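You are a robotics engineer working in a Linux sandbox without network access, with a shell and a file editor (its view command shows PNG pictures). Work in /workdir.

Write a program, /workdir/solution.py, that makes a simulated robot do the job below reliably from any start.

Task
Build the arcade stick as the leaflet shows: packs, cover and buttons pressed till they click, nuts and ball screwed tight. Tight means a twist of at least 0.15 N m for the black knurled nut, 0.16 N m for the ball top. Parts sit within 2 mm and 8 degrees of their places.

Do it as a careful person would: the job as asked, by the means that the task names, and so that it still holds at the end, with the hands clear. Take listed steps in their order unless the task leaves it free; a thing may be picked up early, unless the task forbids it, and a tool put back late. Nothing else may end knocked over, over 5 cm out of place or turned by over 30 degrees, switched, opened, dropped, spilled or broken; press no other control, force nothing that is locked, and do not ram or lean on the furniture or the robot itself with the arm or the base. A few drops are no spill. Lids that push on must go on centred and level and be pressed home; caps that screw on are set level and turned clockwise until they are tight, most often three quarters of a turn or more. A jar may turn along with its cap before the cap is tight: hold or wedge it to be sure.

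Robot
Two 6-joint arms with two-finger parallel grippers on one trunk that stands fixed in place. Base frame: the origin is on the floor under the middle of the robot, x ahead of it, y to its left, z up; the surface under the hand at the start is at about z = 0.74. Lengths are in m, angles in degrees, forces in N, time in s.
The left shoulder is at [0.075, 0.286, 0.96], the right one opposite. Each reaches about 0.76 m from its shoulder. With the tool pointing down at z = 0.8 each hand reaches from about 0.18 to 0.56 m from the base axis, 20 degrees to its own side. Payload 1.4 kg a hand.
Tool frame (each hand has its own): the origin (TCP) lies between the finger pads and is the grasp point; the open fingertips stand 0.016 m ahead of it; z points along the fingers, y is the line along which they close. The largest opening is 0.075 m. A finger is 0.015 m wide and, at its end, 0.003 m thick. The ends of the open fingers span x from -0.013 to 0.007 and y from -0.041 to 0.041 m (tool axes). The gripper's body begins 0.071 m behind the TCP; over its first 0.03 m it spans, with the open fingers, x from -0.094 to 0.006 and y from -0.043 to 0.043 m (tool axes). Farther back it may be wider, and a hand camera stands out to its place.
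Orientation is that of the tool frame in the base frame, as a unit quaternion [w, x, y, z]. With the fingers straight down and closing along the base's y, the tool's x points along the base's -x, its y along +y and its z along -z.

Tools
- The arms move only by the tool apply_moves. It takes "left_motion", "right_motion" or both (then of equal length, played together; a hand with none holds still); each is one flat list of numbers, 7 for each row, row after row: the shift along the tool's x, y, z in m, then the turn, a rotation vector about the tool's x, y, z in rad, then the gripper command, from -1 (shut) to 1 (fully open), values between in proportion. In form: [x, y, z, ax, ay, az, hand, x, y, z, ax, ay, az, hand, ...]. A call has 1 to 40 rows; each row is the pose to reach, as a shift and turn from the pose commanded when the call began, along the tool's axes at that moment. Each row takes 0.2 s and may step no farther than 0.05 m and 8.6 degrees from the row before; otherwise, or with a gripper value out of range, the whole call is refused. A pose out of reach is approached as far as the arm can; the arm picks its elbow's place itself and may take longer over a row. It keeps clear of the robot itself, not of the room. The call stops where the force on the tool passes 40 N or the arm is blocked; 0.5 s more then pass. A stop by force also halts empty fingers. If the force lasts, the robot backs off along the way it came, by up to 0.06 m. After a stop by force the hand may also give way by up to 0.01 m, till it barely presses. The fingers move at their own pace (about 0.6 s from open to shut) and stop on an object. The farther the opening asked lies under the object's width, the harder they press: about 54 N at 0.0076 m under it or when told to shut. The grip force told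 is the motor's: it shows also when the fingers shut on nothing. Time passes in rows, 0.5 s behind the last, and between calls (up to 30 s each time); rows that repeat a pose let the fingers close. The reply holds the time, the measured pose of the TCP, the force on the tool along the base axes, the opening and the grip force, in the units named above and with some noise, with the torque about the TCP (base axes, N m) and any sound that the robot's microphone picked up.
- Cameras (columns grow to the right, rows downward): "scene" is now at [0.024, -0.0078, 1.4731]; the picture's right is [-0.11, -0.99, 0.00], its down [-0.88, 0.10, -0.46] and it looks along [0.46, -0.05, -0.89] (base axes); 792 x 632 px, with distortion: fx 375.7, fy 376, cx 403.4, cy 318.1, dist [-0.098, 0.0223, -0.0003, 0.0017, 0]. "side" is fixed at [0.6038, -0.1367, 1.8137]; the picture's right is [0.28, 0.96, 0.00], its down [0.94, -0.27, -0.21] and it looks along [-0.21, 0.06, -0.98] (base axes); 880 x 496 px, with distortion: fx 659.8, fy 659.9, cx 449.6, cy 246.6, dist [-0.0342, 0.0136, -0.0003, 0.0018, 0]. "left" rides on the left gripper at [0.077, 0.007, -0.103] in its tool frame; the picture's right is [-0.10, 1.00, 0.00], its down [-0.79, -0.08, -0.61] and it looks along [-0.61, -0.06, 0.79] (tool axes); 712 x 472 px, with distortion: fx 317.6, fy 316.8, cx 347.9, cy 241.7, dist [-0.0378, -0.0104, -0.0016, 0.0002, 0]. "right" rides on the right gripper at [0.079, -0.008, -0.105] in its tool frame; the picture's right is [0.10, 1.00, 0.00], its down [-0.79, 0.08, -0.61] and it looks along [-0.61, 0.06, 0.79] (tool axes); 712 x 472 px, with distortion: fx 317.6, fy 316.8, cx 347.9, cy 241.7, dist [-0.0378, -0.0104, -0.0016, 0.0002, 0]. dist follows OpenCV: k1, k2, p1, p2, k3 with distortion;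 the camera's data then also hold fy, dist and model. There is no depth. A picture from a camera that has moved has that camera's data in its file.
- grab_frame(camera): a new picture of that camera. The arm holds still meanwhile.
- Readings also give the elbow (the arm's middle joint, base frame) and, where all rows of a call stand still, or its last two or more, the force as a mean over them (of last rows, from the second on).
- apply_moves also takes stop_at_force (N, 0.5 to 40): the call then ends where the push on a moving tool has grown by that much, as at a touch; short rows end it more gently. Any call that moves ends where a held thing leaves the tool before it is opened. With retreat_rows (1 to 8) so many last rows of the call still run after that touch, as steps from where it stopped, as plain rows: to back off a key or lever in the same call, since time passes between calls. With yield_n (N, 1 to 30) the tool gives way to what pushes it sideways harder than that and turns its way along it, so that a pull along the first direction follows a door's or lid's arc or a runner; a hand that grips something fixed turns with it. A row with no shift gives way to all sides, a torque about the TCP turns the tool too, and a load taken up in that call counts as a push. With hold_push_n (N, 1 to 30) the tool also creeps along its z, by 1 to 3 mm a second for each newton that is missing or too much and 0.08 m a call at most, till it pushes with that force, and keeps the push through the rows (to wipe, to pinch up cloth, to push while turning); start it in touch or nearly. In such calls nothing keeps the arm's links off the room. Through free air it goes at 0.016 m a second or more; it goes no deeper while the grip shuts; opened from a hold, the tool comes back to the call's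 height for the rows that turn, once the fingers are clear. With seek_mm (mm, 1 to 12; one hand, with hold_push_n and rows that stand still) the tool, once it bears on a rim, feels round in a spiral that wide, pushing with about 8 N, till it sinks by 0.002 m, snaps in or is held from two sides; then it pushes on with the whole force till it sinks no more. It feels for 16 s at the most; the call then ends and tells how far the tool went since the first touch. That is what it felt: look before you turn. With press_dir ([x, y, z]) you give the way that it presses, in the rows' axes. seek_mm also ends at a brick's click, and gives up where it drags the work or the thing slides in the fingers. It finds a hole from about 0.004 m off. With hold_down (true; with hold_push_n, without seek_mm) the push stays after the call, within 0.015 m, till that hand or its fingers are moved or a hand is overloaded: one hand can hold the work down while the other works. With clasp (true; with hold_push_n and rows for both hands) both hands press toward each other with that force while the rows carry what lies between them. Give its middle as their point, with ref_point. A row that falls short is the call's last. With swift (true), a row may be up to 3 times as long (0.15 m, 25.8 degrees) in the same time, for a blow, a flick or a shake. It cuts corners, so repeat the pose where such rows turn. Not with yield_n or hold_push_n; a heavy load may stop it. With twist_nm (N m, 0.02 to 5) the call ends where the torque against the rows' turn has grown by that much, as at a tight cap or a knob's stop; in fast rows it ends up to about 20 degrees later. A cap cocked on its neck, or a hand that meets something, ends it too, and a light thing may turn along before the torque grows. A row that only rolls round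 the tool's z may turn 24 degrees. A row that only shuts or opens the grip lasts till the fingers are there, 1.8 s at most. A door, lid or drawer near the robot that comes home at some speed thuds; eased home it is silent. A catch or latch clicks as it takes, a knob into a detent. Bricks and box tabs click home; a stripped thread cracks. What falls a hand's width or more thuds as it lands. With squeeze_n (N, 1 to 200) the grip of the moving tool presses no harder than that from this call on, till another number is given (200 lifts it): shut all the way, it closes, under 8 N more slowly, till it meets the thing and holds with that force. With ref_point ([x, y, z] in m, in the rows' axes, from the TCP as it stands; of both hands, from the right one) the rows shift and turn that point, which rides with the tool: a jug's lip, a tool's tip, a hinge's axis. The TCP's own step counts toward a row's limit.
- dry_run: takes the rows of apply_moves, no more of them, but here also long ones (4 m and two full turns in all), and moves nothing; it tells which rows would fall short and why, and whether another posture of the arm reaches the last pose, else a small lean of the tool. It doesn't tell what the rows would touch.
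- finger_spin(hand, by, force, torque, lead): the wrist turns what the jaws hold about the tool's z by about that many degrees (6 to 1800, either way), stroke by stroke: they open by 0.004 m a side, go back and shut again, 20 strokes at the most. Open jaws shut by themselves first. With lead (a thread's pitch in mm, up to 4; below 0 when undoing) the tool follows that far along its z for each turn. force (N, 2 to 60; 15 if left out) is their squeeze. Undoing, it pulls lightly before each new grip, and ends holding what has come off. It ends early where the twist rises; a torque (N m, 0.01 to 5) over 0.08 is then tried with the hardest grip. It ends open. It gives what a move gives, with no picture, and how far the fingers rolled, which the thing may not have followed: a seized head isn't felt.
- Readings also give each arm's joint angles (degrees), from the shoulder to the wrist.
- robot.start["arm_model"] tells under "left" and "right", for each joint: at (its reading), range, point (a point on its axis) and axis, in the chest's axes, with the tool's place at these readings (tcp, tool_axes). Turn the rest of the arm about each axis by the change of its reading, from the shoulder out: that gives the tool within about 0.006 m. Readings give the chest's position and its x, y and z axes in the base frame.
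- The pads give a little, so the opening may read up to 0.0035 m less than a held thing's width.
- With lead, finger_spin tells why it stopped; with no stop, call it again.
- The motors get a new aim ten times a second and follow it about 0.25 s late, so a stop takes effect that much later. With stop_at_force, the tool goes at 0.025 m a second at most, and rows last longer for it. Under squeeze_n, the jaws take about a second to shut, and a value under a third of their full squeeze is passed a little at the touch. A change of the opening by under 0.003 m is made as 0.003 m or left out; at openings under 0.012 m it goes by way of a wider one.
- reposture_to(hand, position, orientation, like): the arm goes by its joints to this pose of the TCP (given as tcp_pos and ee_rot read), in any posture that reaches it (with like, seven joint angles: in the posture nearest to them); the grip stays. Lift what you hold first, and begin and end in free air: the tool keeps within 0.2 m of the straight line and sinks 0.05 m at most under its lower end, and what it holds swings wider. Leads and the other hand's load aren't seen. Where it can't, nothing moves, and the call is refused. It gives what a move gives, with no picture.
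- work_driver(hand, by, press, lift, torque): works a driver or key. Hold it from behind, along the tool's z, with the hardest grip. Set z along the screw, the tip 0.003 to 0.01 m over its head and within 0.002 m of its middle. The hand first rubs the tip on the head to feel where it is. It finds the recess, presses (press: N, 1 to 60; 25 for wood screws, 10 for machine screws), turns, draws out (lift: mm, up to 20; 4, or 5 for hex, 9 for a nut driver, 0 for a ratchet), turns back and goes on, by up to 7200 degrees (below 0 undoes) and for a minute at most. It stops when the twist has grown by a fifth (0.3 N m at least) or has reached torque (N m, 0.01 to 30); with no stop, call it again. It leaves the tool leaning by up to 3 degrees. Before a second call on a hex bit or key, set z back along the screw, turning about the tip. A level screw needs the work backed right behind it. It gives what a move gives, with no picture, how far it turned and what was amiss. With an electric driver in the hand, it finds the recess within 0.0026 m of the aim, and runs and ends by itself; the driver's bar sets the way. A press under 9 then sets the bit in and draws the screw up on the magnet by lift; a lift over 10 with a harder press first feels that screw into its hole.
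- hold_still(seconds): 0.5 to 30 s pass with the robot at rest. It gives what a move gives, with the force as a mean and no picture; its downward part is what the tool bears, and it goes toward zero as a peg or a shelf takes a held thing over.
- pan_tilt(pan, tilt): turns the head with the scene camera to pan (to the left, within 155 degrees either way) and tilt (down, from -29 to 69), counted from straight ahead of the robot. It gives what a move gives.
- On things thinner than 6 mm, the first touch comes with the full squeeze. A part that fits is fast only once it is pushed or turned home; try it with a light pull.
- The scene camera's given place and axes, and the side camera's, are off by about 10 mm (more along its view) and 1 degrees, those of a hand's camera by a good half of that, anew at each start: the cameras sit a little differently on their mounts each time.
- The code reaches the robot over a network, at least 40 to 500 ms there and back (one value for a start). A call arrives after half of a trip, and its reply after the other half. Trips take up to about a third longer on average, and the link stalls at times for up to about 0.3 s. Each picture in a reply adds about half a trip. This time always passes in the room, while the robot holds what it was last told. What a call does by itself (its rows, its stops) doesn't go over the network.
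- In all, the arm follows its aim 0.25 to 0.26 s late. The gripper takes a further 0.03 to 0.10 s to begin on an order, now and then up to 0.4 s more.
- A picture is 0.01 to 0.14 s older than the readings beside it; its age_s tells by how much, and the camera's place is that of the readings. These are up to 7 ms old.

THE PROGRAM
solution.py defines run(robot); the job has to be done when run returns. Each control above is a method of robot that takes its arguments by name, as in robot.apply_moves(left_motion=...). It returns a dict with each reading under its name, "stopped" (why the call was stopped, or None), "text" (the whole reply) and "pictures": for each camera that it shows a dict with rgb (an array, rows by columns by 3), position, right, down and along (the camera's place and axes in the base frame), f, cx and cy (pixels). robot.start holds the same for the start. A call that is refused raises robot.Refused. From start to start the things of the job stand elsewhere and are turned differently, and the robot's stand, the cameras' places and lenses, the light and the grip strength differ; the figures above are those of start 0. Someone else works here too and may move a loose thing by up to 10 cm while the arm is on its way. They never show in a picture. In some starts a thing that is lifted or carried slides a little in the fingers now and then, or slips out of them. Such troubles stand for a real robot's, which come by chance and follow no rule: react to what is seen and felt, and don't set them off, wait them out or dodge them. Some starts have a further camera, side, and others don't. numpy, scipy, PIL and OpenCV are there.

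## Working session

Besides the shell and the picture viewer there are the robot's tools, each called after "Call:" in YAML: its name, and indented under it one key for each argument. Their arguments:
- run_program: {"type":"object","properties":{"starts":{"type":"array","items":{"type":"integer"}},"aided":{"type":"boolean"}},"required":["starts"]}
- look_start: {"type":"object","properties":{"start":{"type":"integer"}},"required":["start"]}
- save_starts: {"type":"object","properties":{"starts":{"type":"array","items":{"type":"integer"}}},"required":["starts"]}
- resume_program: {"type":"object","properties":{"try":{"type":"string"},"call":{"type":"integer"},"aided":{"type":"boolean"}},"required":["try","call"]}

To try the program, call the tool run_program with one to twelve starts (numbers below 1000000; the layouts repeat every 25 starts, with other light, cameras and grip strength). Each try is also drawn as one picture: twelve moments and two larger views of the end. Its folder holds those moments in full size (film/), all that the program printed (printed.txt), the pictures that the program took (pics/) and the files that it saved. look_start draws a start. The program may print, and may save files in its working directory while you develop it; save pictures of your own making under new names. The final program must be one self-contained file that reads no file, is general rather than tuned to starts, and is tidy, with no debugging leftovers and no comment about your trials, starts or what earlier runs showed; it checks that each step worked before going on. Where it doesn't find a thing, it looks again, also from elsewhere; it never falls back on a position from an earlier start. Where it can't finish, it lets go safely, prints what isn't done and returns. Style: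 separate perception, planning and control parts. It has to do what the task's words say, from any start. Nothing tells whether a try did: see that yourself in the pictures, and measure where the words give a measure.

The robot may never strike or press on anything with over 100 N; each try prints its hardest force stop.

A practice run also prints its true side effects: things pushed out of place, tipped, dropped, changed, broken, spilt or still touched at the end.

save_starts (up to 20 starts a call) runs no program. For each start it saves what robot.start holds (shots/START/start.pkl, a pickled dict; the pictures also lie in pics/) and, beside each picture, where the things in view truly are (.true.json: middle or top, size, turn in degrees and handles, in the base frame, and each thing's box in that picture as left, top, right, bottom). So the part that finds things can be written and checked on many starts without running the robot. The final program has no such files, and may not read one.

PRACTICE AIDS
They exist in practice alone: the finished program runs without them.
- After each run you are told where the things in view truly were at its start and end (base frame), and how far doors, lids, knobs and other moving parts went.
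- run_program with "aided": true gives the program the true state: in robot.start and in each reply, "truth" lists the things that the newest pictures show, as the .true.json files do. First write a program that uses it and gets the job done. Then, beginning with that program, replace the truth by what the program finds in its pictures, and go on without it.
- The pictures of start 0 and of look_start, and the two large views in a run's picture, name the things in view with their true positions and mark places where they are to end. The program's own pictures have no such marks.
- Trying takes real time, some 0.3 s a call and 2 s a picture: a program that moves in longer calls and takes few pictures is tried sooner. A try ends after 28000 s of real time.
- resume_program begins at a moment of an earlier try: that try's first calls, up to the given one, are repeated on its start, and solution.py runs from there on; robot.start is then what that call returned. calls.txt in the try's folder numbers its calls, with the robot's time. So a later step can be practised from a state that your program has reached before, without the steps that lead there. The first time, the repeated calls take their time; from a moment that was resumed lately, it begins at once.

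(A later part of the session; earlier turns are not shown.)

View /workdir/v/a.png

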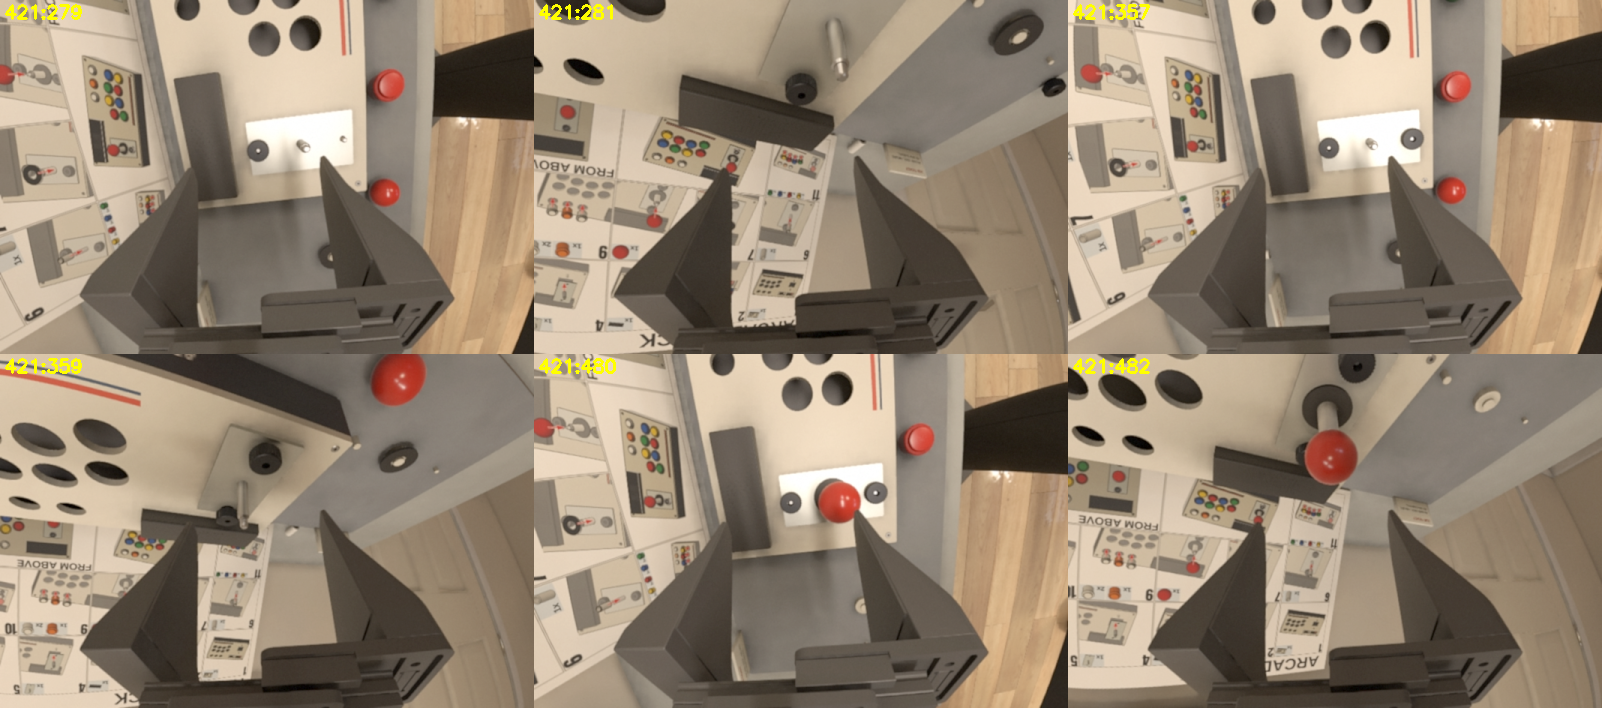

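Call:
run_program:
  starts: [422,423,424,425,427,428,429,430,431,432,433,434]

```text
start 422: the program ran to its end; ended at 1531 s after 715 calls; force stops 0; side effects: none; picture: runs/030_start422/film.png
truly, at the start (base frame, m): lever unit middle [0.574, 0.202, 0.782], turned -3.0 degrees; shaft sleeve middle [0.318, 0.186, 0.755], turned 115.0 degrees; dust washer middle [0.435, 0.215, 0.758], turned -90.0 degrees; battery pack middle [0.587, 0.312, 0.757], turned -53.0 degrees; encoder module middle [0.493, 0.314, 0.757], turned 0.0 degrees; bay cover middle [0.37, 0.24, 0.755], turned -90.0 degrees; black knurled nut middle [0.338, -0.233, 0.755], turned 177.0 degrees; black knurled nut middle [0.373, -0.036, 0.755], turned 168.0 degrees; ball top middle [0.433, 0.285, 0.765], turned -90.0 degrees; small white button middle [0.497, -0.408, 0.762], turned 85.0 degrees; small orange button middle [0.43, -0.299, 0.762], turned 83.0 degrees; small white button middle [0.371, -0.112, 0.762], turned 78.0 degrees; large red button middle [0.355, -0.296, 0.762], turned -28.0 degrees; large yellow button middle [0.59, -0.245, 0.762], turned 162.0 degrees; large green button middle [0.499, -0.356, 0.762], turned 29.0 degrees; large blue button middle [0.447, -0.227, 0.762], turned -148.0 degrees
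truly, at the end (base frame, m): lever unit middle [0.472, 0.051, 0.806], turned -90.0 degrees; shaft sleeve middle [0.472, 0.051, 0.815], turned 34.0 degrees; dust washer middle [0.473, 0.051, 0.802], turned 60.0 degrees; battery pack middle [0.562, 0.063, 0.799], turned -90.0 degrees; encoder module middle [0.562, 0.008, 0.799], turned -90.0 degrees; bay cover middle [0.562, 0.037, 0.805], turned -90.0 degrees; black knurled nut middle [0.43, 0.051, 0.808], turned -76.0 degrees; black knurled nut middle [0.514, 0.052, 0.808], turned -133.0 degrees; ball top middle [0.472, 0.051, 0.85], turned -114.0 degrees; small white button middle [0.563, -0.159, 0.792], turned -100.0 degrees; small orange button middle [0.563, -0.122, 0.792], turned -115.0 degrees; small white button middle [0.562, -0.085, 0.792], turned 111.0 degrees; large red button middle [0.496, -0.048, 0.792], turned -59.0 degrees; large yellow button middle [0.51, -0.085, 0.792], turned -165.0 degrees; large green button middle [0.458, -0.049, 0.792], turned -26.0 degrees; large blue button middle [0.505, -0.159, 0.792], turned -24.0 degrees
in place: battery pack
mishap: something is in the way of the left hand
mishap: something is in the way of the left hand
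in place: encoder
in place: bay cover
in place: lever unit
in place: knurled nut
in place: knurled nut
in place: shaft sleeve
in place: dust washer
in place: ball top
in place: white button
in place: orange button
in place: white button
in place: red button
in place: yellow button
in place: green button
in place: blue button
in place: green button
in place: blue button
in place: red button
in place: yellow button
The arcade stick is built.

start 423: the program ran to its end; ended at 1432 s after 672 calls; force stops 0; side effects: none; picture: runs/030_start423/film.png
truly, at the start (base frame, m): lever unit middle [0.445, 0.325, 0.782], turned -90.0 degrees; shaft sleeve middle [0.454, 0.499, 0.746], turned 178.0 degrees; dust washer middle [0.335, 0.365, 0.758], turned -90.0 degrees; battery pack middle [0.485, 0.397, 0.757], turned -38.0 degrees; encoder module middle [0.397, 0.42, 0.757], turned -90.0 degrees; bay cover middle [0.27, 0.39, 0.755], turned -90.0 degrees; black knurled nut middle [0.26, 0.17, 0.755], turned -90.0 degrees; black knurled nut middle [0.217, 0.202, 0.75], turned -48.0 degrees; ball top middle [0.242, 0.276, 0.765], turned -136.0 degrees; small white button middle [0.325, -0.089, 0.762], turned 165.0 degrees; small orange button middle [0.521, -0.231, 0.762], turned 14.0 degrees; small white button middle [0.265, 0.125, 0.762], turned -174.0 degrees; large red button middle [0.357, -0.141, 0.762], turned 17.0 degrees; large yellow button middle [0.328, -0.196, 0.762], turned -110.0 degrees; large green button middle [0.265, 0.066, 0.762], turned -106.0 degrees; large blue button middle [0.26, -0.103, 0.762], turned -5.0 degrees
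truly, at the end (base frame, m): lever unit middle [0.371, 0.202, 0.806], turned -90.0 degrees; shaft sleeve middle [0.372, 0.202, 0.815], turned 150.0 degrees; dust washer middle [0.372, 0.202, 0.802], turned -91.0 degrees; battery pack middle [0.461, 0.213, 0.799], turned -90.0 degrees; encoder module middle [0.462, 0.158, 0.799], turned -90.0 degrees; bay cover middle [0.461, 0.187, 0.805], turned 90.0 degrees; black knurled nut middle [0.413, 0.202, 0.808], turned -36.0 degrees; black knurled nut middle [0.329, 0.202, 0.808], turned -139.0 degrees; ball top middle [0.371, 0.202, 0.85], turned 154.0 degrees; small white button middle [0.462, 0.065, 0.792], turned -157.0 degrees; small orange button middle [0.462, 0.028, 0.792], turned -128.0 degrees; small white button middle [0.463, -0.009, 0.792], turned 34.0 degrees; large red button middle [0.396, 0.102, 0.792], turned -137.0 degrees; large yellow button middle [0.367, -0.009, 0.792], turned -140.0 degrees; large green button middle [0.41, 0.028, 0.792], turned -101.0 degrees; large blue button middle [0.405, -0.009, 0.792], turned -9.0 degrees
in place: battery pack
in place: encoder
in place: bay cover
in place: lever unit
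in place: knurled nut
in place: knurled nut
in place: shaft sleeve
in place: dust washer
in place: ball top
in place: white button
in place: orange button
in place: white button
in place: red button
in place: yellow button
in place: green button
in place: blue button
in place: green button
in place: blue button
in place: red button
in place: yellow button
The arcade stick is built.

start 424: the program ran to its end; ended at 1374 s after 688 calls; force stops 0; side effects: none; picture: runs/030_start424/film.png
truly, at the start (base frame, m): lever unit middle [0.495, 0.275, 0.782], turned -90.0 degrees; shaft sleeve middle [0.314, 0.125, 0.762], turned -154.0 degrees; dust washer middle [0.385, 0.315, 0.758], turned -90.0 degrees; battery pack middle [0.51, 0.37, 0.757], turned 90.0 degrees; encoder module middle [0.288, 0.225, 0.757], turned 88.0 degrees; bay cover middle [0.32, 0.34, 0.755], turned -90.0 degrees; black knurled nut middle [0.309, 0.068, 0.755], turned 37.0 degrees; black knurled nut middle [0.263, 0.171, 0.751], turned -89.0 degrees; ball top middle [0.406, 0.545, 0.757], turned -105.0 degrees; small white button middle [0.278, -0.09, 0.762], turned -120.0 degrees; small orange button middle [0.279, -0.155, 0.762], turned -19.0 degrees; small white button middle [0.559, -0.351, 0.753], turned -7.0 degrees; large red button middle [0.455, -0.203, 0.762], turned -90.0 degrees; large yellow button middle [0.405, -0.252, 0.762], turned -83.0 degrees; large green button middle [0.321, 0.004, 0.762], turned 122.0 degrees; large blue button middle [0.426, -0.324, 0.758], turned 108.0 degrees
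truly, at the end (base frame, m): lever unit middle [0.423, 0.153, 0.806], turned -90.0 degrees; shaft sleeve middle [0.423, 0.152, 0.815], turned -96.0 degrees; dust washer middle [0.424, 0.153, 0.802], turned -65.0 degrees; encoder module middle [0.513, 0.108, 0.799], turned -90.0 degrees; bay cover middle [0.513, 0.137, 0.805], turned 90.0 degrees; black knurled nut middle [0.465, 0.152, 0.808], turned 91.0 degrees; black knurled nut middle [0.381, 0.152, 0.808], turned -91.0 degrees; ball top middle [0.423, 0.153, 0.85], turned -99.0 degrees; small white button middle [0.513, 0.015, 0.792], turned -161.0 degrees; small orange button middle [0.513, -0.022, 0.792], turned -84.0 degrees; small white button middle [0.513, -0.059, 0.792], turned -175.0 degrees; large red button middle [0.423, -0.022, 0.792], turned -144.0 degrees; large yellow button middle [0.417, -0.059, 0.792], turned -9.0 degrees; large green button middle [0.461, -0.022, 0.792], turned -86.0 degrees; large blue button middle [0.423, 0.015, 0.792], turned -22.0 degrees; large green button middle [0.409, 0.052, 0.792], turned 161.0 degrees
in place: battery pack
in place: encoder
in place: bay cover
in place: lever unit
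in place: knurled nut
in place: knurled nut
in place: shaft sleeve
in place: dust washer
in place: ball top
in place: white button
in place: orange button
in place: white button
in place: red button
in place: yellow button
in place: green button
in place: blue button
in place: green button
in place: blue button
in place: red button
in place: yellow button
The arcade stick is built.

start 425: the program ran to its end; ended at 1555 s after 752 calls; force stops 0; side effects: none; picture: runs/030_start425/film.png
truly, at the start (base frame, m): lever unit middle [0.445, 0.125, 0.782], turned -90.0 degrees; shaft sleeve middle [0.262, -0.114, 0.762], turned 94.0 degrees; dust washer middle [0.335, 0.165, 0.758], turned -90.0 degrees; battery pack middle [0.45, 0.285, 0.756], turned 158.0 degrees; encoder module middle [0.491, 0.185, 0.757], turned 19.0 degrees; bay cover middle [0.27, 0.19, 0.755], turned -90.0 degrees; black knurled nut middle [0.296, -0.308, 0.755], turned 8.0 degrees; black knurled nut middle [0.264, 0.102, 0.755], turned -106.0 degrees; ball top middle [0.314, 0.333, 0.757], turned 159.0 degrees; small white button middle [0.407, -0.457, 0.762], turned -88.0 degrees; small orange button middle [0.228, -0.199, 0.762], turned 93.0 degrees; small white button middle [0.254, -0.441, 0.762], turned 30.0 degrees; large red button middle [0.468, -0.351, 0.762], turned 3.0 degrees; large yellow button middle [0.313, -0.438, 0.762], turned 146.0 degrees; large green button middle [0.404, -0.359, 0.762], turned 173.0 degrees; large blue button middle [0.246, -0.343, 0.762], turned 139.0 degrees
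truly, at the end (base frame, m): lever unit middle [0.372, 0.002, 0.806], turned -90.0 degrees; shaft sleeve middle [0.373, 0.002, 0.815], turned -123.0 degrees; dust washer middle [0.372, 0.002, 0.802], turned -92.0 degrees; encoder module middle [0.462, -0.041, 0.799], turned -90.0 degrees; bay cover middle [0.462, -0.012, 0.805], turned -90.0 degrees; black knurled nut middle [0.33, 0.002, 0.808], turned 74.0 degrees; black knurled nut middle [0.414, 0.002, 0.808], turned -135.0 degrees; ball top middle [0.372, 0.002, 0.85], turned 67.0 degrees; small white button middle [0.463, -0.134, 0.792], turned -70.0 degrees; small orange button middle [0.463, -0.171, 0.792], turned 151.0 degrees; small white button middle [0.463, -0.208, 0.792], turned 28.0 degrees; large red button middle [0.373, -0.172, 0.792], turned 56.0 degrees; large yellow button middle [0.367, -0.209, 0.792], turned -138.0 degrees; large green button middle [0.411, -0.172, 0.792], turned -73.0 degrees; large blue button middle [0.373, -0.135, 0.792], turned 121.0 degrees; large green button middle [0.359, -0.098, 0.792], turned 104.0 degrees
in place: battery pack
in place: encoder
in place: bay cover
in place: lever unit
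in place: knurled nut
in place: knurled nut
in place: shaft sleeve
in place: dust washer
in place: ball top
in place: white button
in place: orange button
in place: white button
in place: red button
in place: yellow button
in place: green button
in place: blue button
in place: green button
in place: blue button
in place: red button
in place: yellow button
The arcade stick is built.

start 427: the program ran to its end; ended at 1522 s after 720 calls; force stops 0; side effects: none; picture: runs/030_start427/film.png
truly, at the start (base frame, m): lever unit middle [0.541, 0.333, 0.782], turned -60.0 degrees; shaft sleeve middle [0.435, 0.305, 0.762], turned -90.0 degrees; dust washer middle [0.435, 0.365, 0.758], turned -90.0 degrees; battery pack middle [0.557, 0.488, 0.755], turned -171.0 degrees; encoder module middle [0.497, 0.42, 0.757], turned -90.0 degrees; bay cover middle [0.339, 0.256, 0.755], turned -98.0 degrees; black knurled nut middle [0.316, -0.162, 0.748], turned -172.0 degrees; black knurled nut middle [0.353, -0.001, 0.755], turned 166.0 degrees; ball top middle [0.471, 0.565, 0.758], turned 55.0 degrees; small white button middle [0.371, -0.116, 0.762], turned -123.0 degrees; small orange button middle [0.578, -0.139, 0.762], turned 142.0 degrees; small white button middle [0.493, -0.14, 0.762], turned -71.0 degrees; large red button middle [0.436, -0.273, 0.758], turned 143.0 degrees; large yellow button middle [0.454, -0.209, 0.762], turned -137.0 degrees; large green button middle [0.637, -0.193, 0.758], turned 64.0 degrees; large blue button middle [0.364, -0.198, 0.762], turned 143.0 degrees
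truly, at the end (base frame, m): lever unit middle [0.473, 0.203, 0.806], turned -89.0 degrees; shaft sleeve middle [0.473, 0.202, 0.815], turned 44.0 degrees; dust washer middle [0.474, 0.202, 0.802], turned -105.0 degrees; battery pack middle [0.562, 0.214, 0.799], turned -90.0 degrees; encoder module middle [0.563, 0.159, 0.8], turned -90.0 degrees; bay cover middle [0.562, 0.188, 0.805], turned 90.0 degrees; black knurled nut middle [0.43, 0.203, 0.808], turned 24.0 degrees; black knurled nut middle [0.514, 0.203, 0.808], turned 111.0 degrees; ball top middle [0.473, 0.203, 0.85], turned -146.0 degrees; small white button middle [0.563, -0.008, 0.792], turned -171.0 degrees; small orange button middle [0.563, 0.029, 0.792], turned 120.0 degrees; small white button middle [0.563, 0.066, 0.792], turned -149.0 degrees; large red button middle [0.473, 0.029, 0.792], turned -84.0 degrees; large yellow button middle [0.511, 0.066, 0.792], turned -47.0 degrees; large green button middle [0.511, 0.029, 0.792], turned 121.0 degrees; large blue button middle [0.473, 0.066, 0.792], turned -143.0 degrees
in place: battery pack
in place: encoder
in place: bay cover
in place: lever unit
in place: knurled nut
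in place: knurled nut
in place: shaft sleeve
in place: dust washer
in place: ball top
in place: white button
in place: orange button
in place: white button
in place: red button
in place: yellow button
in place: green button
in place: blue button
in place: green button
in place: blue button
in place: red button
in place: yellow button
The arcade stick is built.

start 428: the program ran to its end; ended at 1765 s after 833 calls; force stops 0; side effects: none; picture: runs/030_start428/film.png
truly, at the start (base frame, m): lever unit middle [0.545, 0.125, 0.782], turned -90.0 degrees; shaft sleeve middle [0.454, 0.1, 0.762], turned 141.0 degrees; dust washer middle [0.435, 0.165, 0.758], turned -90.0 degrees; battery pack middle [0.493, 0.287, 0.755], turned -72.0 degrees; encoder module middle [0.497, 0.22, 0.757], turned -90.0 degrees; bay cover middle [0.357, 0.261, 0.755], turned -68.0 degrees; black knurled nut middle [0.359, 0.108, 0.755], turned 127.0 degrees; black knurled nut middle [0.335, -0.092, 0.755], turned -118.0 degrees; ball top middle [0.331, 0.158, 0.765], turned 105.0 degrees; small white button middle [0.381, -0.418, 0.762], turned -110.0 degrees; small orange button middle [0.427, -0.321, 0.762], turned 161.0 degrees; small white button middle [0.375, -0.194, 0.762], turned 8.0 degrees; large red button middle [0.448, -0.432, 0.762], turned 121.0 degrees; large yellow button middle [0.661, -0.407, 0.756], turned 92.0 degrees; large green button middle [0.488, -0.314, 0.762], turned -85.0 degrees; large blue button middle [0.508, -0.412, 0.762], turned -10.0 degrees
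truly, at the end (base frame, m): lever unit middle [0.473, 0.002, 0.806], turned -90.0 degrees; shaft sleeve middle [0.473, 0.002, 0.815], turned 158.0 degrees; dust washer middle [0.473, 0.002, 0.802], turned 85.0 degrees; battery pack middle [0.563, 0.014, 0.799], turned -91.0 degrees; encoder module middle [0.563, -0.041, 0.799], turned -90.0 degrees; bay cover middle [0.563, -0.012, 0.805], turned -90.0 degrees; black knurled nut middle [0.515, 0.003, 0.808], turned 149.0 degrees; black knurled nut middle [0.431, 0.003, 0.808], turned -76.0 degrees; ball top middle [0.473, 0.002, 0.85], turned -58.0 degrees; small white button middle [0.563, -0.208, 0.792], turned 49.0 degrees; small orange button middle [0.563, -0.171, 0.792], turned -16.0 degrees; small white button middle [0.563, -0.134, 0.792], turned -174.0 degrees; large red button middle [0.473, -0.171, 0.792], turned -132.0 degrees; large yellow button middle [0.467, -0.208, 0.792], turned 145.0 degrees; large green button middle [0.511, -0.171, 0.792], turned -72.0 degrees; large blue button middle [0.505, -0.208, 0.792], turned 95.0 degrees
in place: battery pack
in place: encoder
in place: bay cover
in place: lever unit
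in place: knurled nut
in place: knurled nut
in place: shaft sleeve
in place: dust washer
mishap: the ball top did not go in
in place: ball top
in place: white button
in place: orange button
in place: white button
in place: red button
in place: yellow button
in place: green button
in place: blue button
in place: green button
in place: blue button
in place: red button
in place: yellow button
The arcade stick is built.

start 429: the program ran to its end; ended at 2165 s after 877 calls; force stops 0; side effects: none; picture: runs/030_start429/film.png
truly, at the start (base frame, m): lever unit middle [0.545, 0.125, 0.782], turned -90.0 degrees; shaft sleeve middle [0.536, 0.269, 0.762], turned 93.0 degrees; dust washer middle [0.435, 0.165, 0.758], turned -90.0 degrees; battery pack middle [0.576, 0.229, 0.757], turned 1.0 degrees; encoder module middle [0.483, 0.278, 0.757], turned -92.0 degrees; bay cover middle [0.37, 0.19, 0.755], turned -90.0 degrees; black knurled nut middle [0.326, -0.057, 0.755], turned -20.0 degrees; black knurled nut middle [0.454, 0.107, 0.755], turned 112.0 degrees; ball top middle [0.433, 0.235, 0.765], turned -90.0 degrees; small white button middle [0.389, -0.291, 0.762], turned 37.0 degrees; small orange button middle [0.327, -0.288, 0.762], turned -147.0 degrees; small white button middle [0.496, -0.437, 0.762], turned 159.0 degrees; large red button middle [0.493, -0.36, 0.762], turned 138.0 degrees; large yellow button middle [0.659, -0.436, 0.756], turned -82.0 degrees; large green button middle [0.35, -0.453, 0.762], turned -20.0 degrees; large blue button middle [0.408, -0.445, 0.762], turned 171.0 degrees
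truly, at the end (base frame, m): lever unit middle [0.473, 0.002, 0.806], turned 90.0 degrees; shaft sleeve middle [0.473, 0.002, 0.815], turned -105.0 degrees; dust washer middle [0.473, 0.002, 0.802], turned -76.0 degrees; battery pack middle [0.562, 0.014, 0.799], turned -90.0 degrees; encoder module middle [0.562, -0.041, 0.799], turned -90.0 degrees; bay cover middle [0.562, -0.012, 0.805], turned -90.0 degrees; black knurled nut middle [0.43, 0.002, 0.808], turned -161.0 degrees; black knurled nut middle [0.514, 0.003, 0.808], turned 42.0 degrees; ball top middle [0.473, 0.002, 0.85], turned -174.0 degrees; small white button middle [0.563, -0.134, 0.792], turned -32.0 degrees; small orange button middle [0.563, -0.171, 0.792], turned 18.0 degrees; small white button middle [0.563, -0.208, 0.792], turned -7.0 degrees; large red button middle [0.473, -0.171, 0.792], turned 112.0 degrees; large yellow button middle [0.467, -0.208, 0.792], turned -116.0 degrees; large green button middle [0.459, -0.097, 0.792], turned 68.0 degrees; large blue button middle [0.505, -0.208, 0.792], turned 168.0 degrees
mishap: the left arm was stopped: stopped in row 10 (left hand): the held thing left the tool; the commanded pose is now the measured one
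mishap: something is in the way of the left hand
in place: battery pack
in place: encoder
in place: bay cover
in place: lever unit
in place: knurled nut
in place: knurled nut
in place: shaft sleeve
mishap: the left arm was stopped: stopped in row 28 (left hand): the held thing left the tool; the commanded pose is now the measured one
mishap: the fingers missed the dust washer
in place: dust washer
in place: ball top
in place: white button
in place: orange button
in place: white button
in place: red button
in place: yellow button
in place: green button
in place: blue button
in place: green button
in place: blue button
in place: red button
in place: yellow button
The arcade stick is built.

start 430: the program ran to its end; ended at 1511 s after 668 calls; force stops 0; side effects: none; picture: runs/030_start430/film.png
truly, at the start (base frame, m): lever unit middle [0.445, 0.275, 0.782], turned -90.0 degrees; shaft sleeve middle [0.254, 0.209, 0.762], turned 48.0 degrees; dust washer middle [0.335, 0.315, 0.758], turned -90.0 degrees; battery pack middle [0.485, 0.368, 0.757], turned -55.0 degrees; encoder module middle [0.379, 0.422, 0.757], turned -65.0 degrees; bay cover middle [0.27, 0.34, 0.755], turned -90.0 degrees; black knurled nut middle [0.245, 0.438, 0.748], turned -127.0 degrees; black knurled nut middle [0.234, 0.017, 0.755], turned 108.0 degrees; ball top middle [0.283, 0.51, 0.757], turned 63.0 degrees; small white button middle [0.246, -0.074, 0.762], turned 69.0 degrees; small orange button middle [0.328, -0.245, 0.762], turned 15.0 degrees; small white button middle [0.327, -0.197, 0.762], turned 135.0 degrees; large red button middle [0.28, -0.343, 0.756], turned -28.0 degrees; large yellow button middle [0.226, -0.146, 0.762], turned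 86.0 degrees; large green button middle [0.283, -0.137, 0.762], turned -93.0 degrees; large blue button middle [0.276, -0.232, 0.762], turned -87.0 degrees
truly, at the end (base frame, m): lever unit middle [0.373, 0.152, 0.806], turned -90.0 degrees; shaft sleeve middle [0.373, 0.152, 0.815], turned 37.0 degrees; dust washer middle [0.373, 0.152, 0.802], turned -91.0 degrees; battery pack middle [0.462, 0.164, 0.799], turned -90.0 degrees; bay cover middle [0.462, 0.138, 0.805], turned -90.0 degrees; black knurled nut middle [0.33, 0.152, 0.808], turned 121.0 degrees; black knurled nut middle [0.414, 0.152, 0.808], turned 161.0 degrees; ball top middle [0.373, 0.152, 0.85], turned 33.0 degrees; small white button middle [0.463, 0.016, 0.792], turned 20.0 degrees; small orange button middle [0.463, -0.021, 0.792], turned -29.0 degrees; small white button middle [0.463, -0.058, 0.792], turned -46.0 degrees; large red button middle [0.373, -0.022, 0.792], turned 55.0 degrees; large yellow button middle [0.411, 0.015, 0.792], turned -13.0 degrees; large green button middle [0.411, -0.022, 0.792], turned -7.0 degrees; large blue button middle [0.405, -0.059, 0.792], turned -41.0 degrees; large green button middle [0.359, 0.052, 0.792], turned 1.0 degrees
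in place: battery pack
in place: encoder
mishap: something is in the way of the left hand
in place: bay cover
in place: lever unit
in place: knurled nut
in place: knurled nut
in place: shaft sleeve
in place: dust washer
in place: ball top
in place: white button
in place: orange button
in place: white button
in place: red button
in place: yellow button
in place: green button
in place: blue button
in place: green button
in place: blue button
in place: red button
in place: yellow button
The arcade stick is built.

start 431: the program ran to its end; ended at 1365 s after 689 calls; force stops 0; side effects: none; picture: runs/030_start431/film.png
truly, at the start (base frame, m): lever unit middle [0.445, 0.225, 0.782], turned -90.0 degrees; shaft sleeve middle [0.538, 0.388, 0.746], turned 128.0 degrees; dust washer middle [0.335, 0.265, 0.758], turned -90.0 degrees; battery pack middle [0.479, 0.329, 0.757], turned -86.0 degrees; encoder module middle [0.425, 0.343, 0.757], turned 4.0 degrees; bay cover middle [0.27, 0.29, 0.755], turned -90.0 degrees; black knurled nut middle [0.261, -0.039, 0.755], turned 48.0 degrees; black knurled nut middle [0.277, 0.053, 0.755], turned -152.0 degrees; ball top middle [0.333, 0.335, 0.765], turned -90.0 degrees; small white button middle [0.511, -0.398, 0.753], turned 27.0 degrees; small orange button middle [0.519, -0.318, 0.762], turned 103.0 degrees; small white button middle [0.298, -0.266, 0.762], turned 167.0 degrees; large red button middle [0.43, -0.395, 0.756], turned -1.0 degrees; large yellow button middle [0.392, -0.177, 0.762], turned -154.0 degrees; large green button middle [0.398, -0.267, 0.762], turned -19.0 degrees; large blue button middle [0.248, -0.223, 0.762], turned -108.0 degrees
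truly, at the end (base frame, m): lever unit middle [0.373, 0.102, 0.806], turned -90.0 degrees; shaft sleeve middle [0.374, 0.102, 0.815], turned -51.0 degrees; dust washer middle [0.374, 0.102, 0.802], turned -84.0 degrees; battery pack middle [0.463, 0.113, 0.799], turned -90.0 degrees; encoder module middle [0.463, 0.058, 0.799], turned -90.0 degrees; bay cover middle [0.463, 0.087, 0.805], turned -90.0 degrees; black knurled nut middle [0.331, 0.102, 0.808], turned 17.0 degrees; black knurled nut middle [0.415, 0.102, 0.808], turned -22.0 degrees; ball top middle [0.373, 0.102, 0.85], turned 142.0 degrees; small white button middle [0.463, -0.109, 0.792], turned -145.0 degrees; small orange button middle [0.463, -0.072, 0.792], turned -118.0 degrees; small white button middle [0.463, -0.035, 0.792], turned -74.0 degrees; large red button middle [0.373, -0.072, 0.792], turned 147.0 degrees; large yellow button middle [0.411, -0.035, 0.792], turned -160.0 degrees; large green button middle [0.359, 0.002, 0.792], turned -25.0 degrees; large blue button middle [0.373, -0.035, 0.792], turned -160.0 degrees
in place: battery pack
in place: encoder
in place: bay cover
in place: lever unit
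in place: knurled nut
in place: knurled nut
in place: shaft sleeve
in place: dust washer
in place: ball top
in place: white button
in place: orange button
in place: white button
in place: red button
in place: yellow button
in place: green button
in place: blue button
in place: green button
in place: blue button
in place: red button
in place: yellow button
The arcade stick is built.

start 432: the program ran to its end; ended at 1673 s after 770 calls; force stops 0; side effects: none; picture: runs/030_start432/film.png
truly, at the start (base frame, m): lever unit middle [0.595, 0.175, 0.782], turned -90.0 degrees; shaft sleeve middle [0.647, 0.23, 0.762], turned 178.0 degrees; dust washer middle [0.485, 0.215, 0.758], turned -90.0 degrees; battery pack middle [0.483, 0.321, 0.757], turned -32.0 degrees; encoder module middle [0.411, 0.137, 0.757], turned -114.0 degrees; bay cover middle [0.42, 0.24, 0.755], turned -90.0 degrees; black knurled nut middle [0.449, -0.238, 0.755], turned 179.0 degrees; black knurled nut middle [0.575, 0.248, 0.755], turned 33.0 degrees; ball top middle [0.554, 0.425, 0.758], turned 167.0 degrees; small white button middle [0.465, -0.435, 0.753], turned 158.0 degrees; small orange button middle [0.649, -0.241, 0.762], turned -97.0 degrees; small white button middle [0.51, -0.23, 0.762], turned 46.0 degrees; large red button middle [0.555, -0.303, 0.762], turned -90.0 degrees; large yellow button middle [0.426, -0.405, 0.762], turned 78.0 degrees; large green button middle [0.42, -0.053, 0.762], turned -157.0 degrees; large blue button middle [0.385, -0.299, 0.762], turned 20.0 degrees
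truly, at the end (base frame, m): lever unit middle [0.523, 0.052, 0.806], turned -89.0 degrees; shaft sleeve middle [0.523, 0.052, 0.815], turned 149.0 degrees; dust washer middle [0.524, 0.052, 0.802], turned -18.0 degrees; encoder module middle [0.613, 0.008, 0.799], turned -90.0 degrees; bay cover middle [0.613, 0.037, 0.805], turned -90.0 degrees; black knurled nut middle [0.481, 0.052, 0.808], turned -145.0 degrees; black knurled nut middle [0.565, 0.052, 0.808], turned 32.0 degrees; ball top middle [0.523, 0.052, 0.85], turned -161.0 degrees; small white button middle [0.613, -0.159, 0.792], turned -43.0 degrees; small orange button middle [0.613, -0.122, 0.792], turned -80.0 degrees; small white button middle [0.613, -0.085, 0.792], turned 72.0 degrees; large red button middle [0.547, -0.048, 0.792], turned -43.0 degrees; large yellow button middle [0.517, -0.159, 0.792], turned -135.0 degrees; large green button middle [0.561, -0.122, 0.792], turned 172.0 degrees; large blue button middle [0.555, -0.159, 0.792], turned -174.0 degrees; large green button middle [0.509, -0.048, 0.792], turned 50.0 degrees
in place: battery pack
in place: encoder
in place: bay cover
in place: lever unit
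in place: knurled nut
in place: knurled nut
in place: shaft sleeve
in place: dust washer
in place: ball top
in place: white button
in place: orange button
in place: white button
in place: red button
in place: yellow button
in place: green button
in place: blue button
in place: green button
in place: blue button
in place: red button
in place: yellow button
The arcade stick is built.

start 433: the program ran to its end; ended at 1928 s after 873 calls; force stops 0; side effects: none; picture: runs/030_start433/film.png
truly, at the start (base frame, m): lever unit middle [0.613, 0.171, 0.782], turned -34.0 degrees; shaft sleeve middle [0.424, -0.151, 0.762], turned 102.0 degrees; dust washer middle [0.485, 0.165, 0.758], turned -90.0 degrees; battery pack middle [0.639, 0.262, 0.757], turned 173.0 degrees; encoder module middle [0.558, 0.262, 0.757], turned -4.0 degrees; bay cover middle [0.398, 0.22, 0.755], turned 73.0 degrees; black knurled nut middle [0.388, 0.085, 0.755], turned -39.0 degrees; black knurled nut middle [0.492, 0.213, 0.755], turned -104.0 degrees; ball top middle [0.496, 0.263, 0.765], turned 76.0 degrees; small white button middle [0.585, -0.415, 0.762], turned -99.0 degrees; small orange button middle [0.576, -0.342, 0.762], turned -170.0 degrees; small white button middle [0.435, -0.356, 0.762], turned 124.0 degrees; large red button middle [0.655, -0.392, 0.762], turned -6.0 degrees; large yellow button middle [0.635, -0.451, 0.762], turned -88.0 degrees; large green button middle [0.501, -0.387, 0.762], turned 74.0 degrees; large blue button middle [0.378, -0.299, 0.762], turned -2.0 degrees
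truly, at the end (base frame, m): lever unit middle [0.523, 0.002, 0.806], turned -90.0 degrees; shaft sleeve middle [0.523, 0.002, 0.815], turned -166.0 degrees; dust washer middle [0.524, 0.003, 0.802], turned 75.0 degrees; battery pack middle [0.612, 0.014, 0.799], turned -90.0 degrees; encoder module middle [0.613, -0.041, 0.799], turned -90.0 degrees; bay cover middle [0.612, -0.012, 0.805], turned 90.0 degrees; black knurled nut middle [0.564, 0.003, 0.808], turned -32.0 degrees; black knurled nut middle [0.48, 0.002, 0.808], turned -103.0 degrees; ball top middle [0.523, 0.002, 0.85], turned 66.0 degrees; small white button middle [0.613, -0.208, 0.792], turned -99.0 degrees; small orange button middle [0.613, -0.171, 0.792], turned -49.0 degrees; small white button middle [0.613, -0.134, 0.792], turned 73.0 degrees; large red button middle [0.523, -0.171, 0.792], turned 44.0 degrees; large yellow button middle [0.561, -0.134, 0.792], turned -103.0 degrees; large green button middle [0.561, -0.171, 0.792], turned -77.0 degrees; large blue button middle [0.523, -0.134, 0.792], turned 59.0 degrees
in place: battery pack
in place: encoder
in place: bay cover
in place: lever unit
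in place: knurled nut
in place: knurled nut
in place: shaft sleeve
in place: dust washer
in place: ball top
in place: white button
in place: orange button
in place: white button
in place: red button
in place: yellow button
in place: green button
in place: blue button
in place: green button
in place: blue button
in place: red button
in place: yellow button
The arcade stick is built.

start 434: the program ran to its end; ended at 1497 s after 754 calls; force stops 1, the hardest at 40 N; side effects: none; picture: runs/030_start434/film.png
truly, at the start (base frame, m): lever unit middle [0.445, 0.225, 0.782], turned -90.0 degrees; shaft sleeve middle [0.265, -0.051, 0.762], turned 79.0 degrees; dust washer middle [0.335, 0.265, 0.758], turned -90.0 degrees; battery pack middle [0.482, 0.365, 0.757], turned -61.0 degrees; encoder module middle [0.421, 0.291, 0.757], turned -58.0 degrees; bay cover middle [0.27, 0.29, 0.755], turned -90.0 degrees; black knurled nut middle [0.234, -0.097, 0.755], turned 65.0 degrees; black knurled nut middle [0.539, 0.264, 0.751], turned -96.0 degrees; ball top middle [0.378, 0.441, 0.757], turned 131.0 degrees; small white button middle [0.463, -0.306, 0.762], turned 124.0 degrees; small orange button middle [0.271, 0.097, 0.762], turned -139.0 degrees; small white button middle [0.238, 0.002, 0.762], turned -37.0 degrees; large red button middle [0.322, -0.339, 0.762], turned 148.0 degrees; large yellow button middle [0.54, -0.269, 0.758], turned -56.0 degrees; large green button middle [0.436, -0.18, 0.762], turned 68.0 degrees; large blue button middle [0.251, -0.357, 0.762], turned 120.0 degrees
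truly, at the end (base frame, m): lever unit middle [0.373, 0.102, 0.806], turned -90.0 degrees; shaft sleeve middle [0.373, 0.103, 0.815], turned -70.0 degrees; dust washer middle [0.373, 0.103, 0.802], turned -84.0 degrees; battery pack middle [0.462, 0.113, 0.799], turned -90.0 degrees; encoder module middle [0.462, 0.058, 0.799], turned -90.0 degrees; bay cover middle [0.462, 0.087, 0.805], turned -90.0 degrees; black knurled nut middle [0.33, 0.102, 0.808], turned 27.0 degrees; black knurled nut middle [0.414, 0.102, 0.808], turned 74.0 degrees; ball top middle [0.373, 0.102, 0.85], turned 113.0 degrees; small white button middle [0.463, -0.109, 0.792], turned 126.0 degrees; small orange button middle [0.463, -0.072, 0.792], turned -124.0 degrees; small white button middle [0.463, -0.035, 0.792], turned 22.0 degrees; large red button middle [0.373, -0.072, 0.792], turned -48.0 degrees; large yellow button middle [0.411, -0.035, 0.792], turned -66.0 degrees; large green button middle [0.411, -0.072, 0.792], turned -155.0 degrees; large blue button middle [0.373, -0.035, 0.792], turned 97.0 degrees
in place: battery pack
in place: encoder
in place: bay cover
in place: lever unit
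in place: knurled nut
in place: knurled nut
in place: shaft sleeve
in place: dust washer
mishap: no hand can take the ball top
in place: ball top
in place: white button
in place: orange button
in place: white button
in place: red button
in place: yellow button
in place: green button
in place: blue button
in place: green button
in place: blue button
in place: red button
in place: yellow button
The arcade stick is built.
```

```bash
cd /workdir; python3 - <<'EOF'
import glob,cv2,numpy as np
tiles=[]
for s in (422,423,424,425,427,428,429,430,431,432,433,434):
    im=cv2.imread(sorted(glob.glob(f'runs/030_start{s}/film/*.png'))[-1])
    hsv=cv2.cvtColor(im,cv2.COLOR_BGR2HSV); m=((hsv[...,1]>130)&(hsv[...,2]>70)&(hsv[...,0]>45)&(hsv[...,0]<125))
    m[:int(.2*m.shape[0])]=0; m[int(.6*m.shape[0]):]=0; m[:,:int(.25*m.shape[1])]=0; m[:,int(.75*m.shape[1]):]=0
    y,x=np.median(np.argwhere(m),0).astype(int)
    c=im[y-55:y+45,x-95:x+55]; c=cv2.resize(c,None,fx=2.6,fy=2.6,interpolation=cv2.INTER_CUBIC); cv2.putText(c,str(s),(4,18),0,.6,(0,255,255),2); tiles.append(c)
cv2.imwrite('v/a.png',np.vstack([np.hstack(tiles[i:i+3]) for i in range(0,12,3)]))
EOF
for s in 422 424 425 427 429 430 432; do echo == $s; ls runs/030_start$s/pics | grep png | tr '\n' ' ' | sed 's/.png//g; s/_right/r/g; s/_left/l/g' | cut -c95-400; done; echo == 434;  ls runs/030_start434/pics | grep png | tr '\n' ' ' | sed 's/.png//g; s/_right/r/g; s/_left/l/g' | cut -c95-800; grep -v -E "^[0-9]+ [0-9.]+ s [a-z_]+$" runs/030_start434/calls.txt | head
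```

```text
== 422
037r 041l 044l 048l 053l 057l 069l 071l 075l 081l 084l 086l 090l 096l 100_scene 102l 105l 109l 114l 122l 126r 131l 136l 139l 148l 151l 154l 159l 162l 177l 179l 181l 184l 189l 192l 200l 202l 206l 210l 213l 223l 283l 285l 288r 291r 294r 298r 301r 312l 364l 366l 368l 370l 373r 376l 380l 384l 387l 394l 397l 3
== 424
037r 041l 045l 055l 059l 069l 072l 075l 080l 084l 094l 096l 100l 105l 108l 124l 127l 132l 135l 144l 146l 150l 154l 158l 168l 223l 225l 228l 231r 234l 238r 241l 245l 249l 256l 259l 261l 264l 268l 271l 281l 336l 338l 340l 343l 348l 351l 358l 360l 363l 370l 373l 380l 382l 385l 388l 392l 395r 399l 409l 460l 4
== 425
038r 042l 044l 048l 053l 062l 066l 071l 075l 085l 088l 091l 096l 104l 108r 111r 116r 119r 128r 132l 137r 141r 145r 161l 164l 169l 172l 180l 182l 187r 191r 195r 205r 258r 260r 262r 266r 270r 273r 284l 336l 338l 340l 344r 349r 352r 359r 363l 366l 372l 375l 383l 385l 387l 390l 394l 397r 406l 409r 413l 418l 4
== 427
038r 042l 045l 049l 054l 063l 067r 072l 077l 081l 091l 094l 104l 107l 117l 119l 122l 127l 131l 146l 149l 158l 162l 170l 172l 175l 180l 183l 193l 247l 249l 253r 255r 259l 264l 267l 277l 329l 331l 333l 336l 340l 343l 351l 353l 356l 360l 363l 371l 373l 375l 378l 386l 390r 394l 403l 454l 456l 459r 463r 469r 4
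== 429
039r 043l 047l 052l 063r 067l 069l 072l 074l 077l 079l 083r 086r 088r 091r 094_scene 096l 098l 101l 104r 107r 109r 111r 114r 116r 118r 122l 124l 128r 132l 134l 138l 147r 151_scene 153l 155l 158l 161r 166l 170l 178l 182r 186l 193l 196l 205l 207l 211l 215l 218l 227l 229l 232l 237l 240l 255l 258l 263l 266l 2
== 430
039r 043l 047l 055l 059l 069l 072l 075l 080l 084l 094l 096l 100l 106l 109l 111l 114l 119l 123l 138l 141l 146l 149l 158l 160l 164r 169l 173l 177l 187l 242l 244l 246l 248l 250l 252l 256l 260l 263l 273l 325l 327l 329l 332l 337l 340l 347l 349l 352l 357l 360l 367l 369l 372l 375l 379l 382r 386l 396l 447l 449l 4
== 432
038r 042l 045l 049l 057l 061l 073l 076l 081l 085l 096l 098l 102l 107l 110l 127l 130l 137l 141l 149l 151l 155l 161l 165l 175l 309r 312l 316r 319r 323r 326r 337l 390r 393l 395l 398l 402l 406l 413l 415l 418l 425l 428l 435l 437l 439l 442l 447l 450r 454l 463l 522r 525l 528r 531r 535r 538r 552r 555r 559r 562r 5
== 434
038r 042l 045l 049l 054l 063l 067l 072l 076l 086l 089l 094l 098l 107l 110l 113l 118l 122l 137l 140l 145l 148l 157l 159l 161l 164l 168l 172l 180l 182l 184l 188l 195l 198l 209l 262l 265l 267l 269l 272l 276l 280l 289l 341l 343l 345l 349l 353l 361l 364l 371l 374l 381l 383l 386l 391l 394l 401l 403l 405l 409l 412l 415l 418l 422l 424l 426l 430l 433l 437l 440r 444r 449r 457l 459l 462l 466l 470r 474l 483l 534l 536l 538l 541r 544r 548r 551r 565r 568r 574r 577r 590r 593r 598r 601r 614r 617l 621r 625r 629r 642r 644r 647r 651r 654r 668r 671r 675r 678r 691r 693r 695r 699r 703r 706r 719r 722r 726r 729r 743r 745r 748r 752r 755r 768r 770r 773r 778r 781r 795r 798r 802r 805r 
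```

View /workdir/v/a.png

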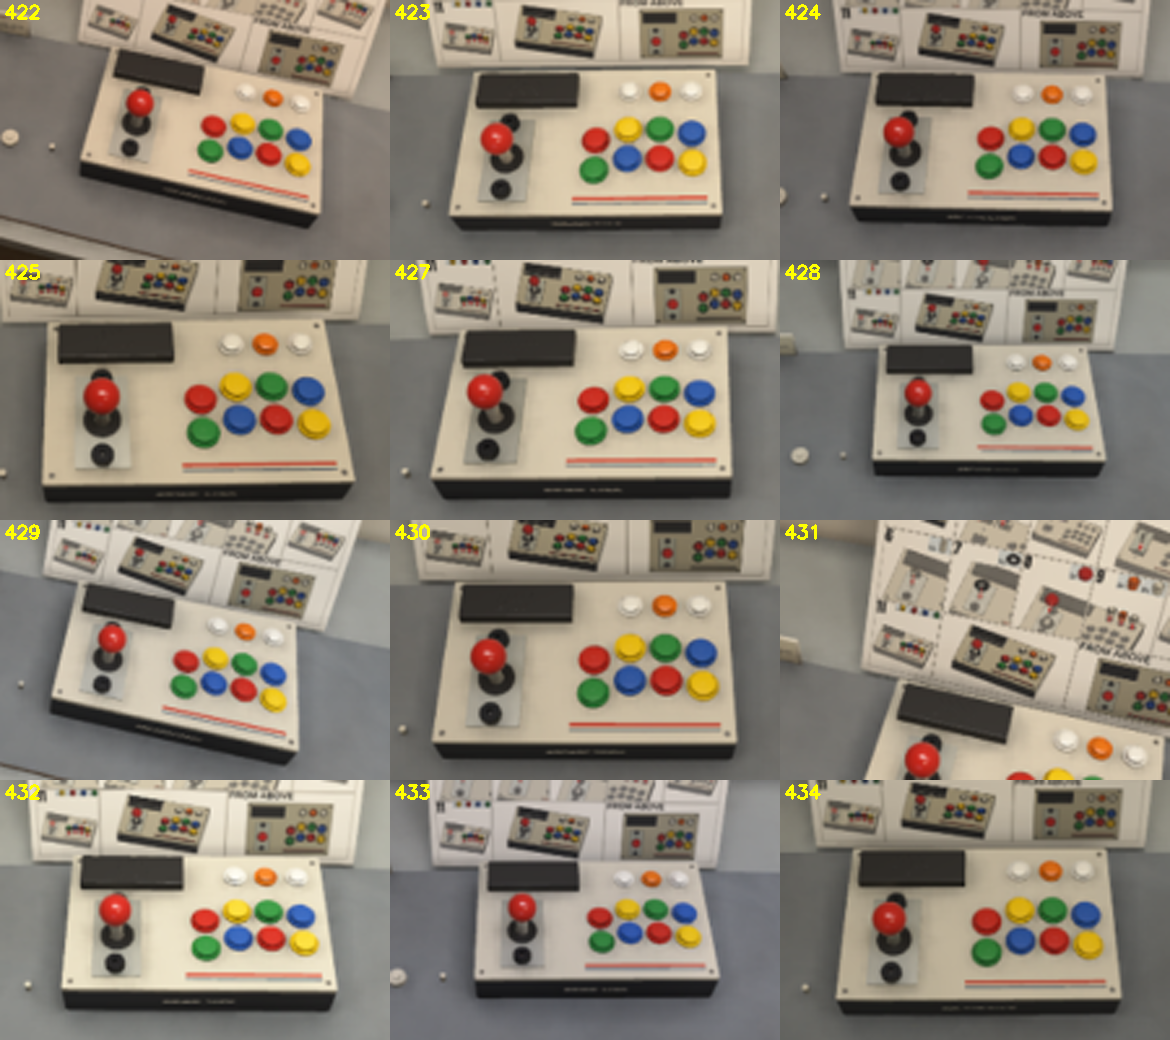

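```bash
cd /workdir; python3 - <<'EOF'
import glob,cv2,numpy as np
def get(s,n,size=(400,265)):
    f=[f for f in glob.glob(f'runs/030_start{s}/pics/{n:03d}_*.png')][0]; im=cv2.imread(f); im=(255*(im/255.)**.75).astype(np.uint8)
    im=cv2.resize(im,size,interpolation=cv2.INTER_AREA); cv2.putText(im,f'{s}:{n}',(4,18),0,.6,(0,255,255),2); return im
e=cv2.imread(sorted(glob.glob('runs/030_start431/film/*.png'))[-1]); e=cv2.resize(e[90:290,190:492],(400,265))
rows=[[get(424,n) for n in (94,96,108)]+[e],[get(425,n) for n in (85,88,104,119)],[get(430,n) for n in (94,106,109,123)],[get(432,n) for n in (85,96,98,110)],[get(427,n) for n in (91,94,104,107)]]
cv2.imwrite('v/a.png',np.vstack([np.hstack(r) for r in rows]))
rows=[[get(434,n) for n in (401,403,405,409)],[get(434,n) for n in (412,415,418,422)],[get(434,n) for n in (424,426,430,433)],[get(422,n) for n in (71,75,86,90)],[get(422,n) for n in (102,105,109,114)],[get(430,n) for n in (96,100,114,119)]]
cv2.imwrite('v/b.png',np.vstack([np.hstack(r) for r in rows]))
EOF
python3 - <<'EOF'
import re
L=[l.split() for l in open('/workdir/runs/030_start434/calls.txt')]
print(L[:2]); print(set(len(l) for l in L))
EOF
```

```text
[['1', '1.1', 's', 'reposture_to'], ['2', '3.1', 's', 'apply_moves']]
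{4}
```

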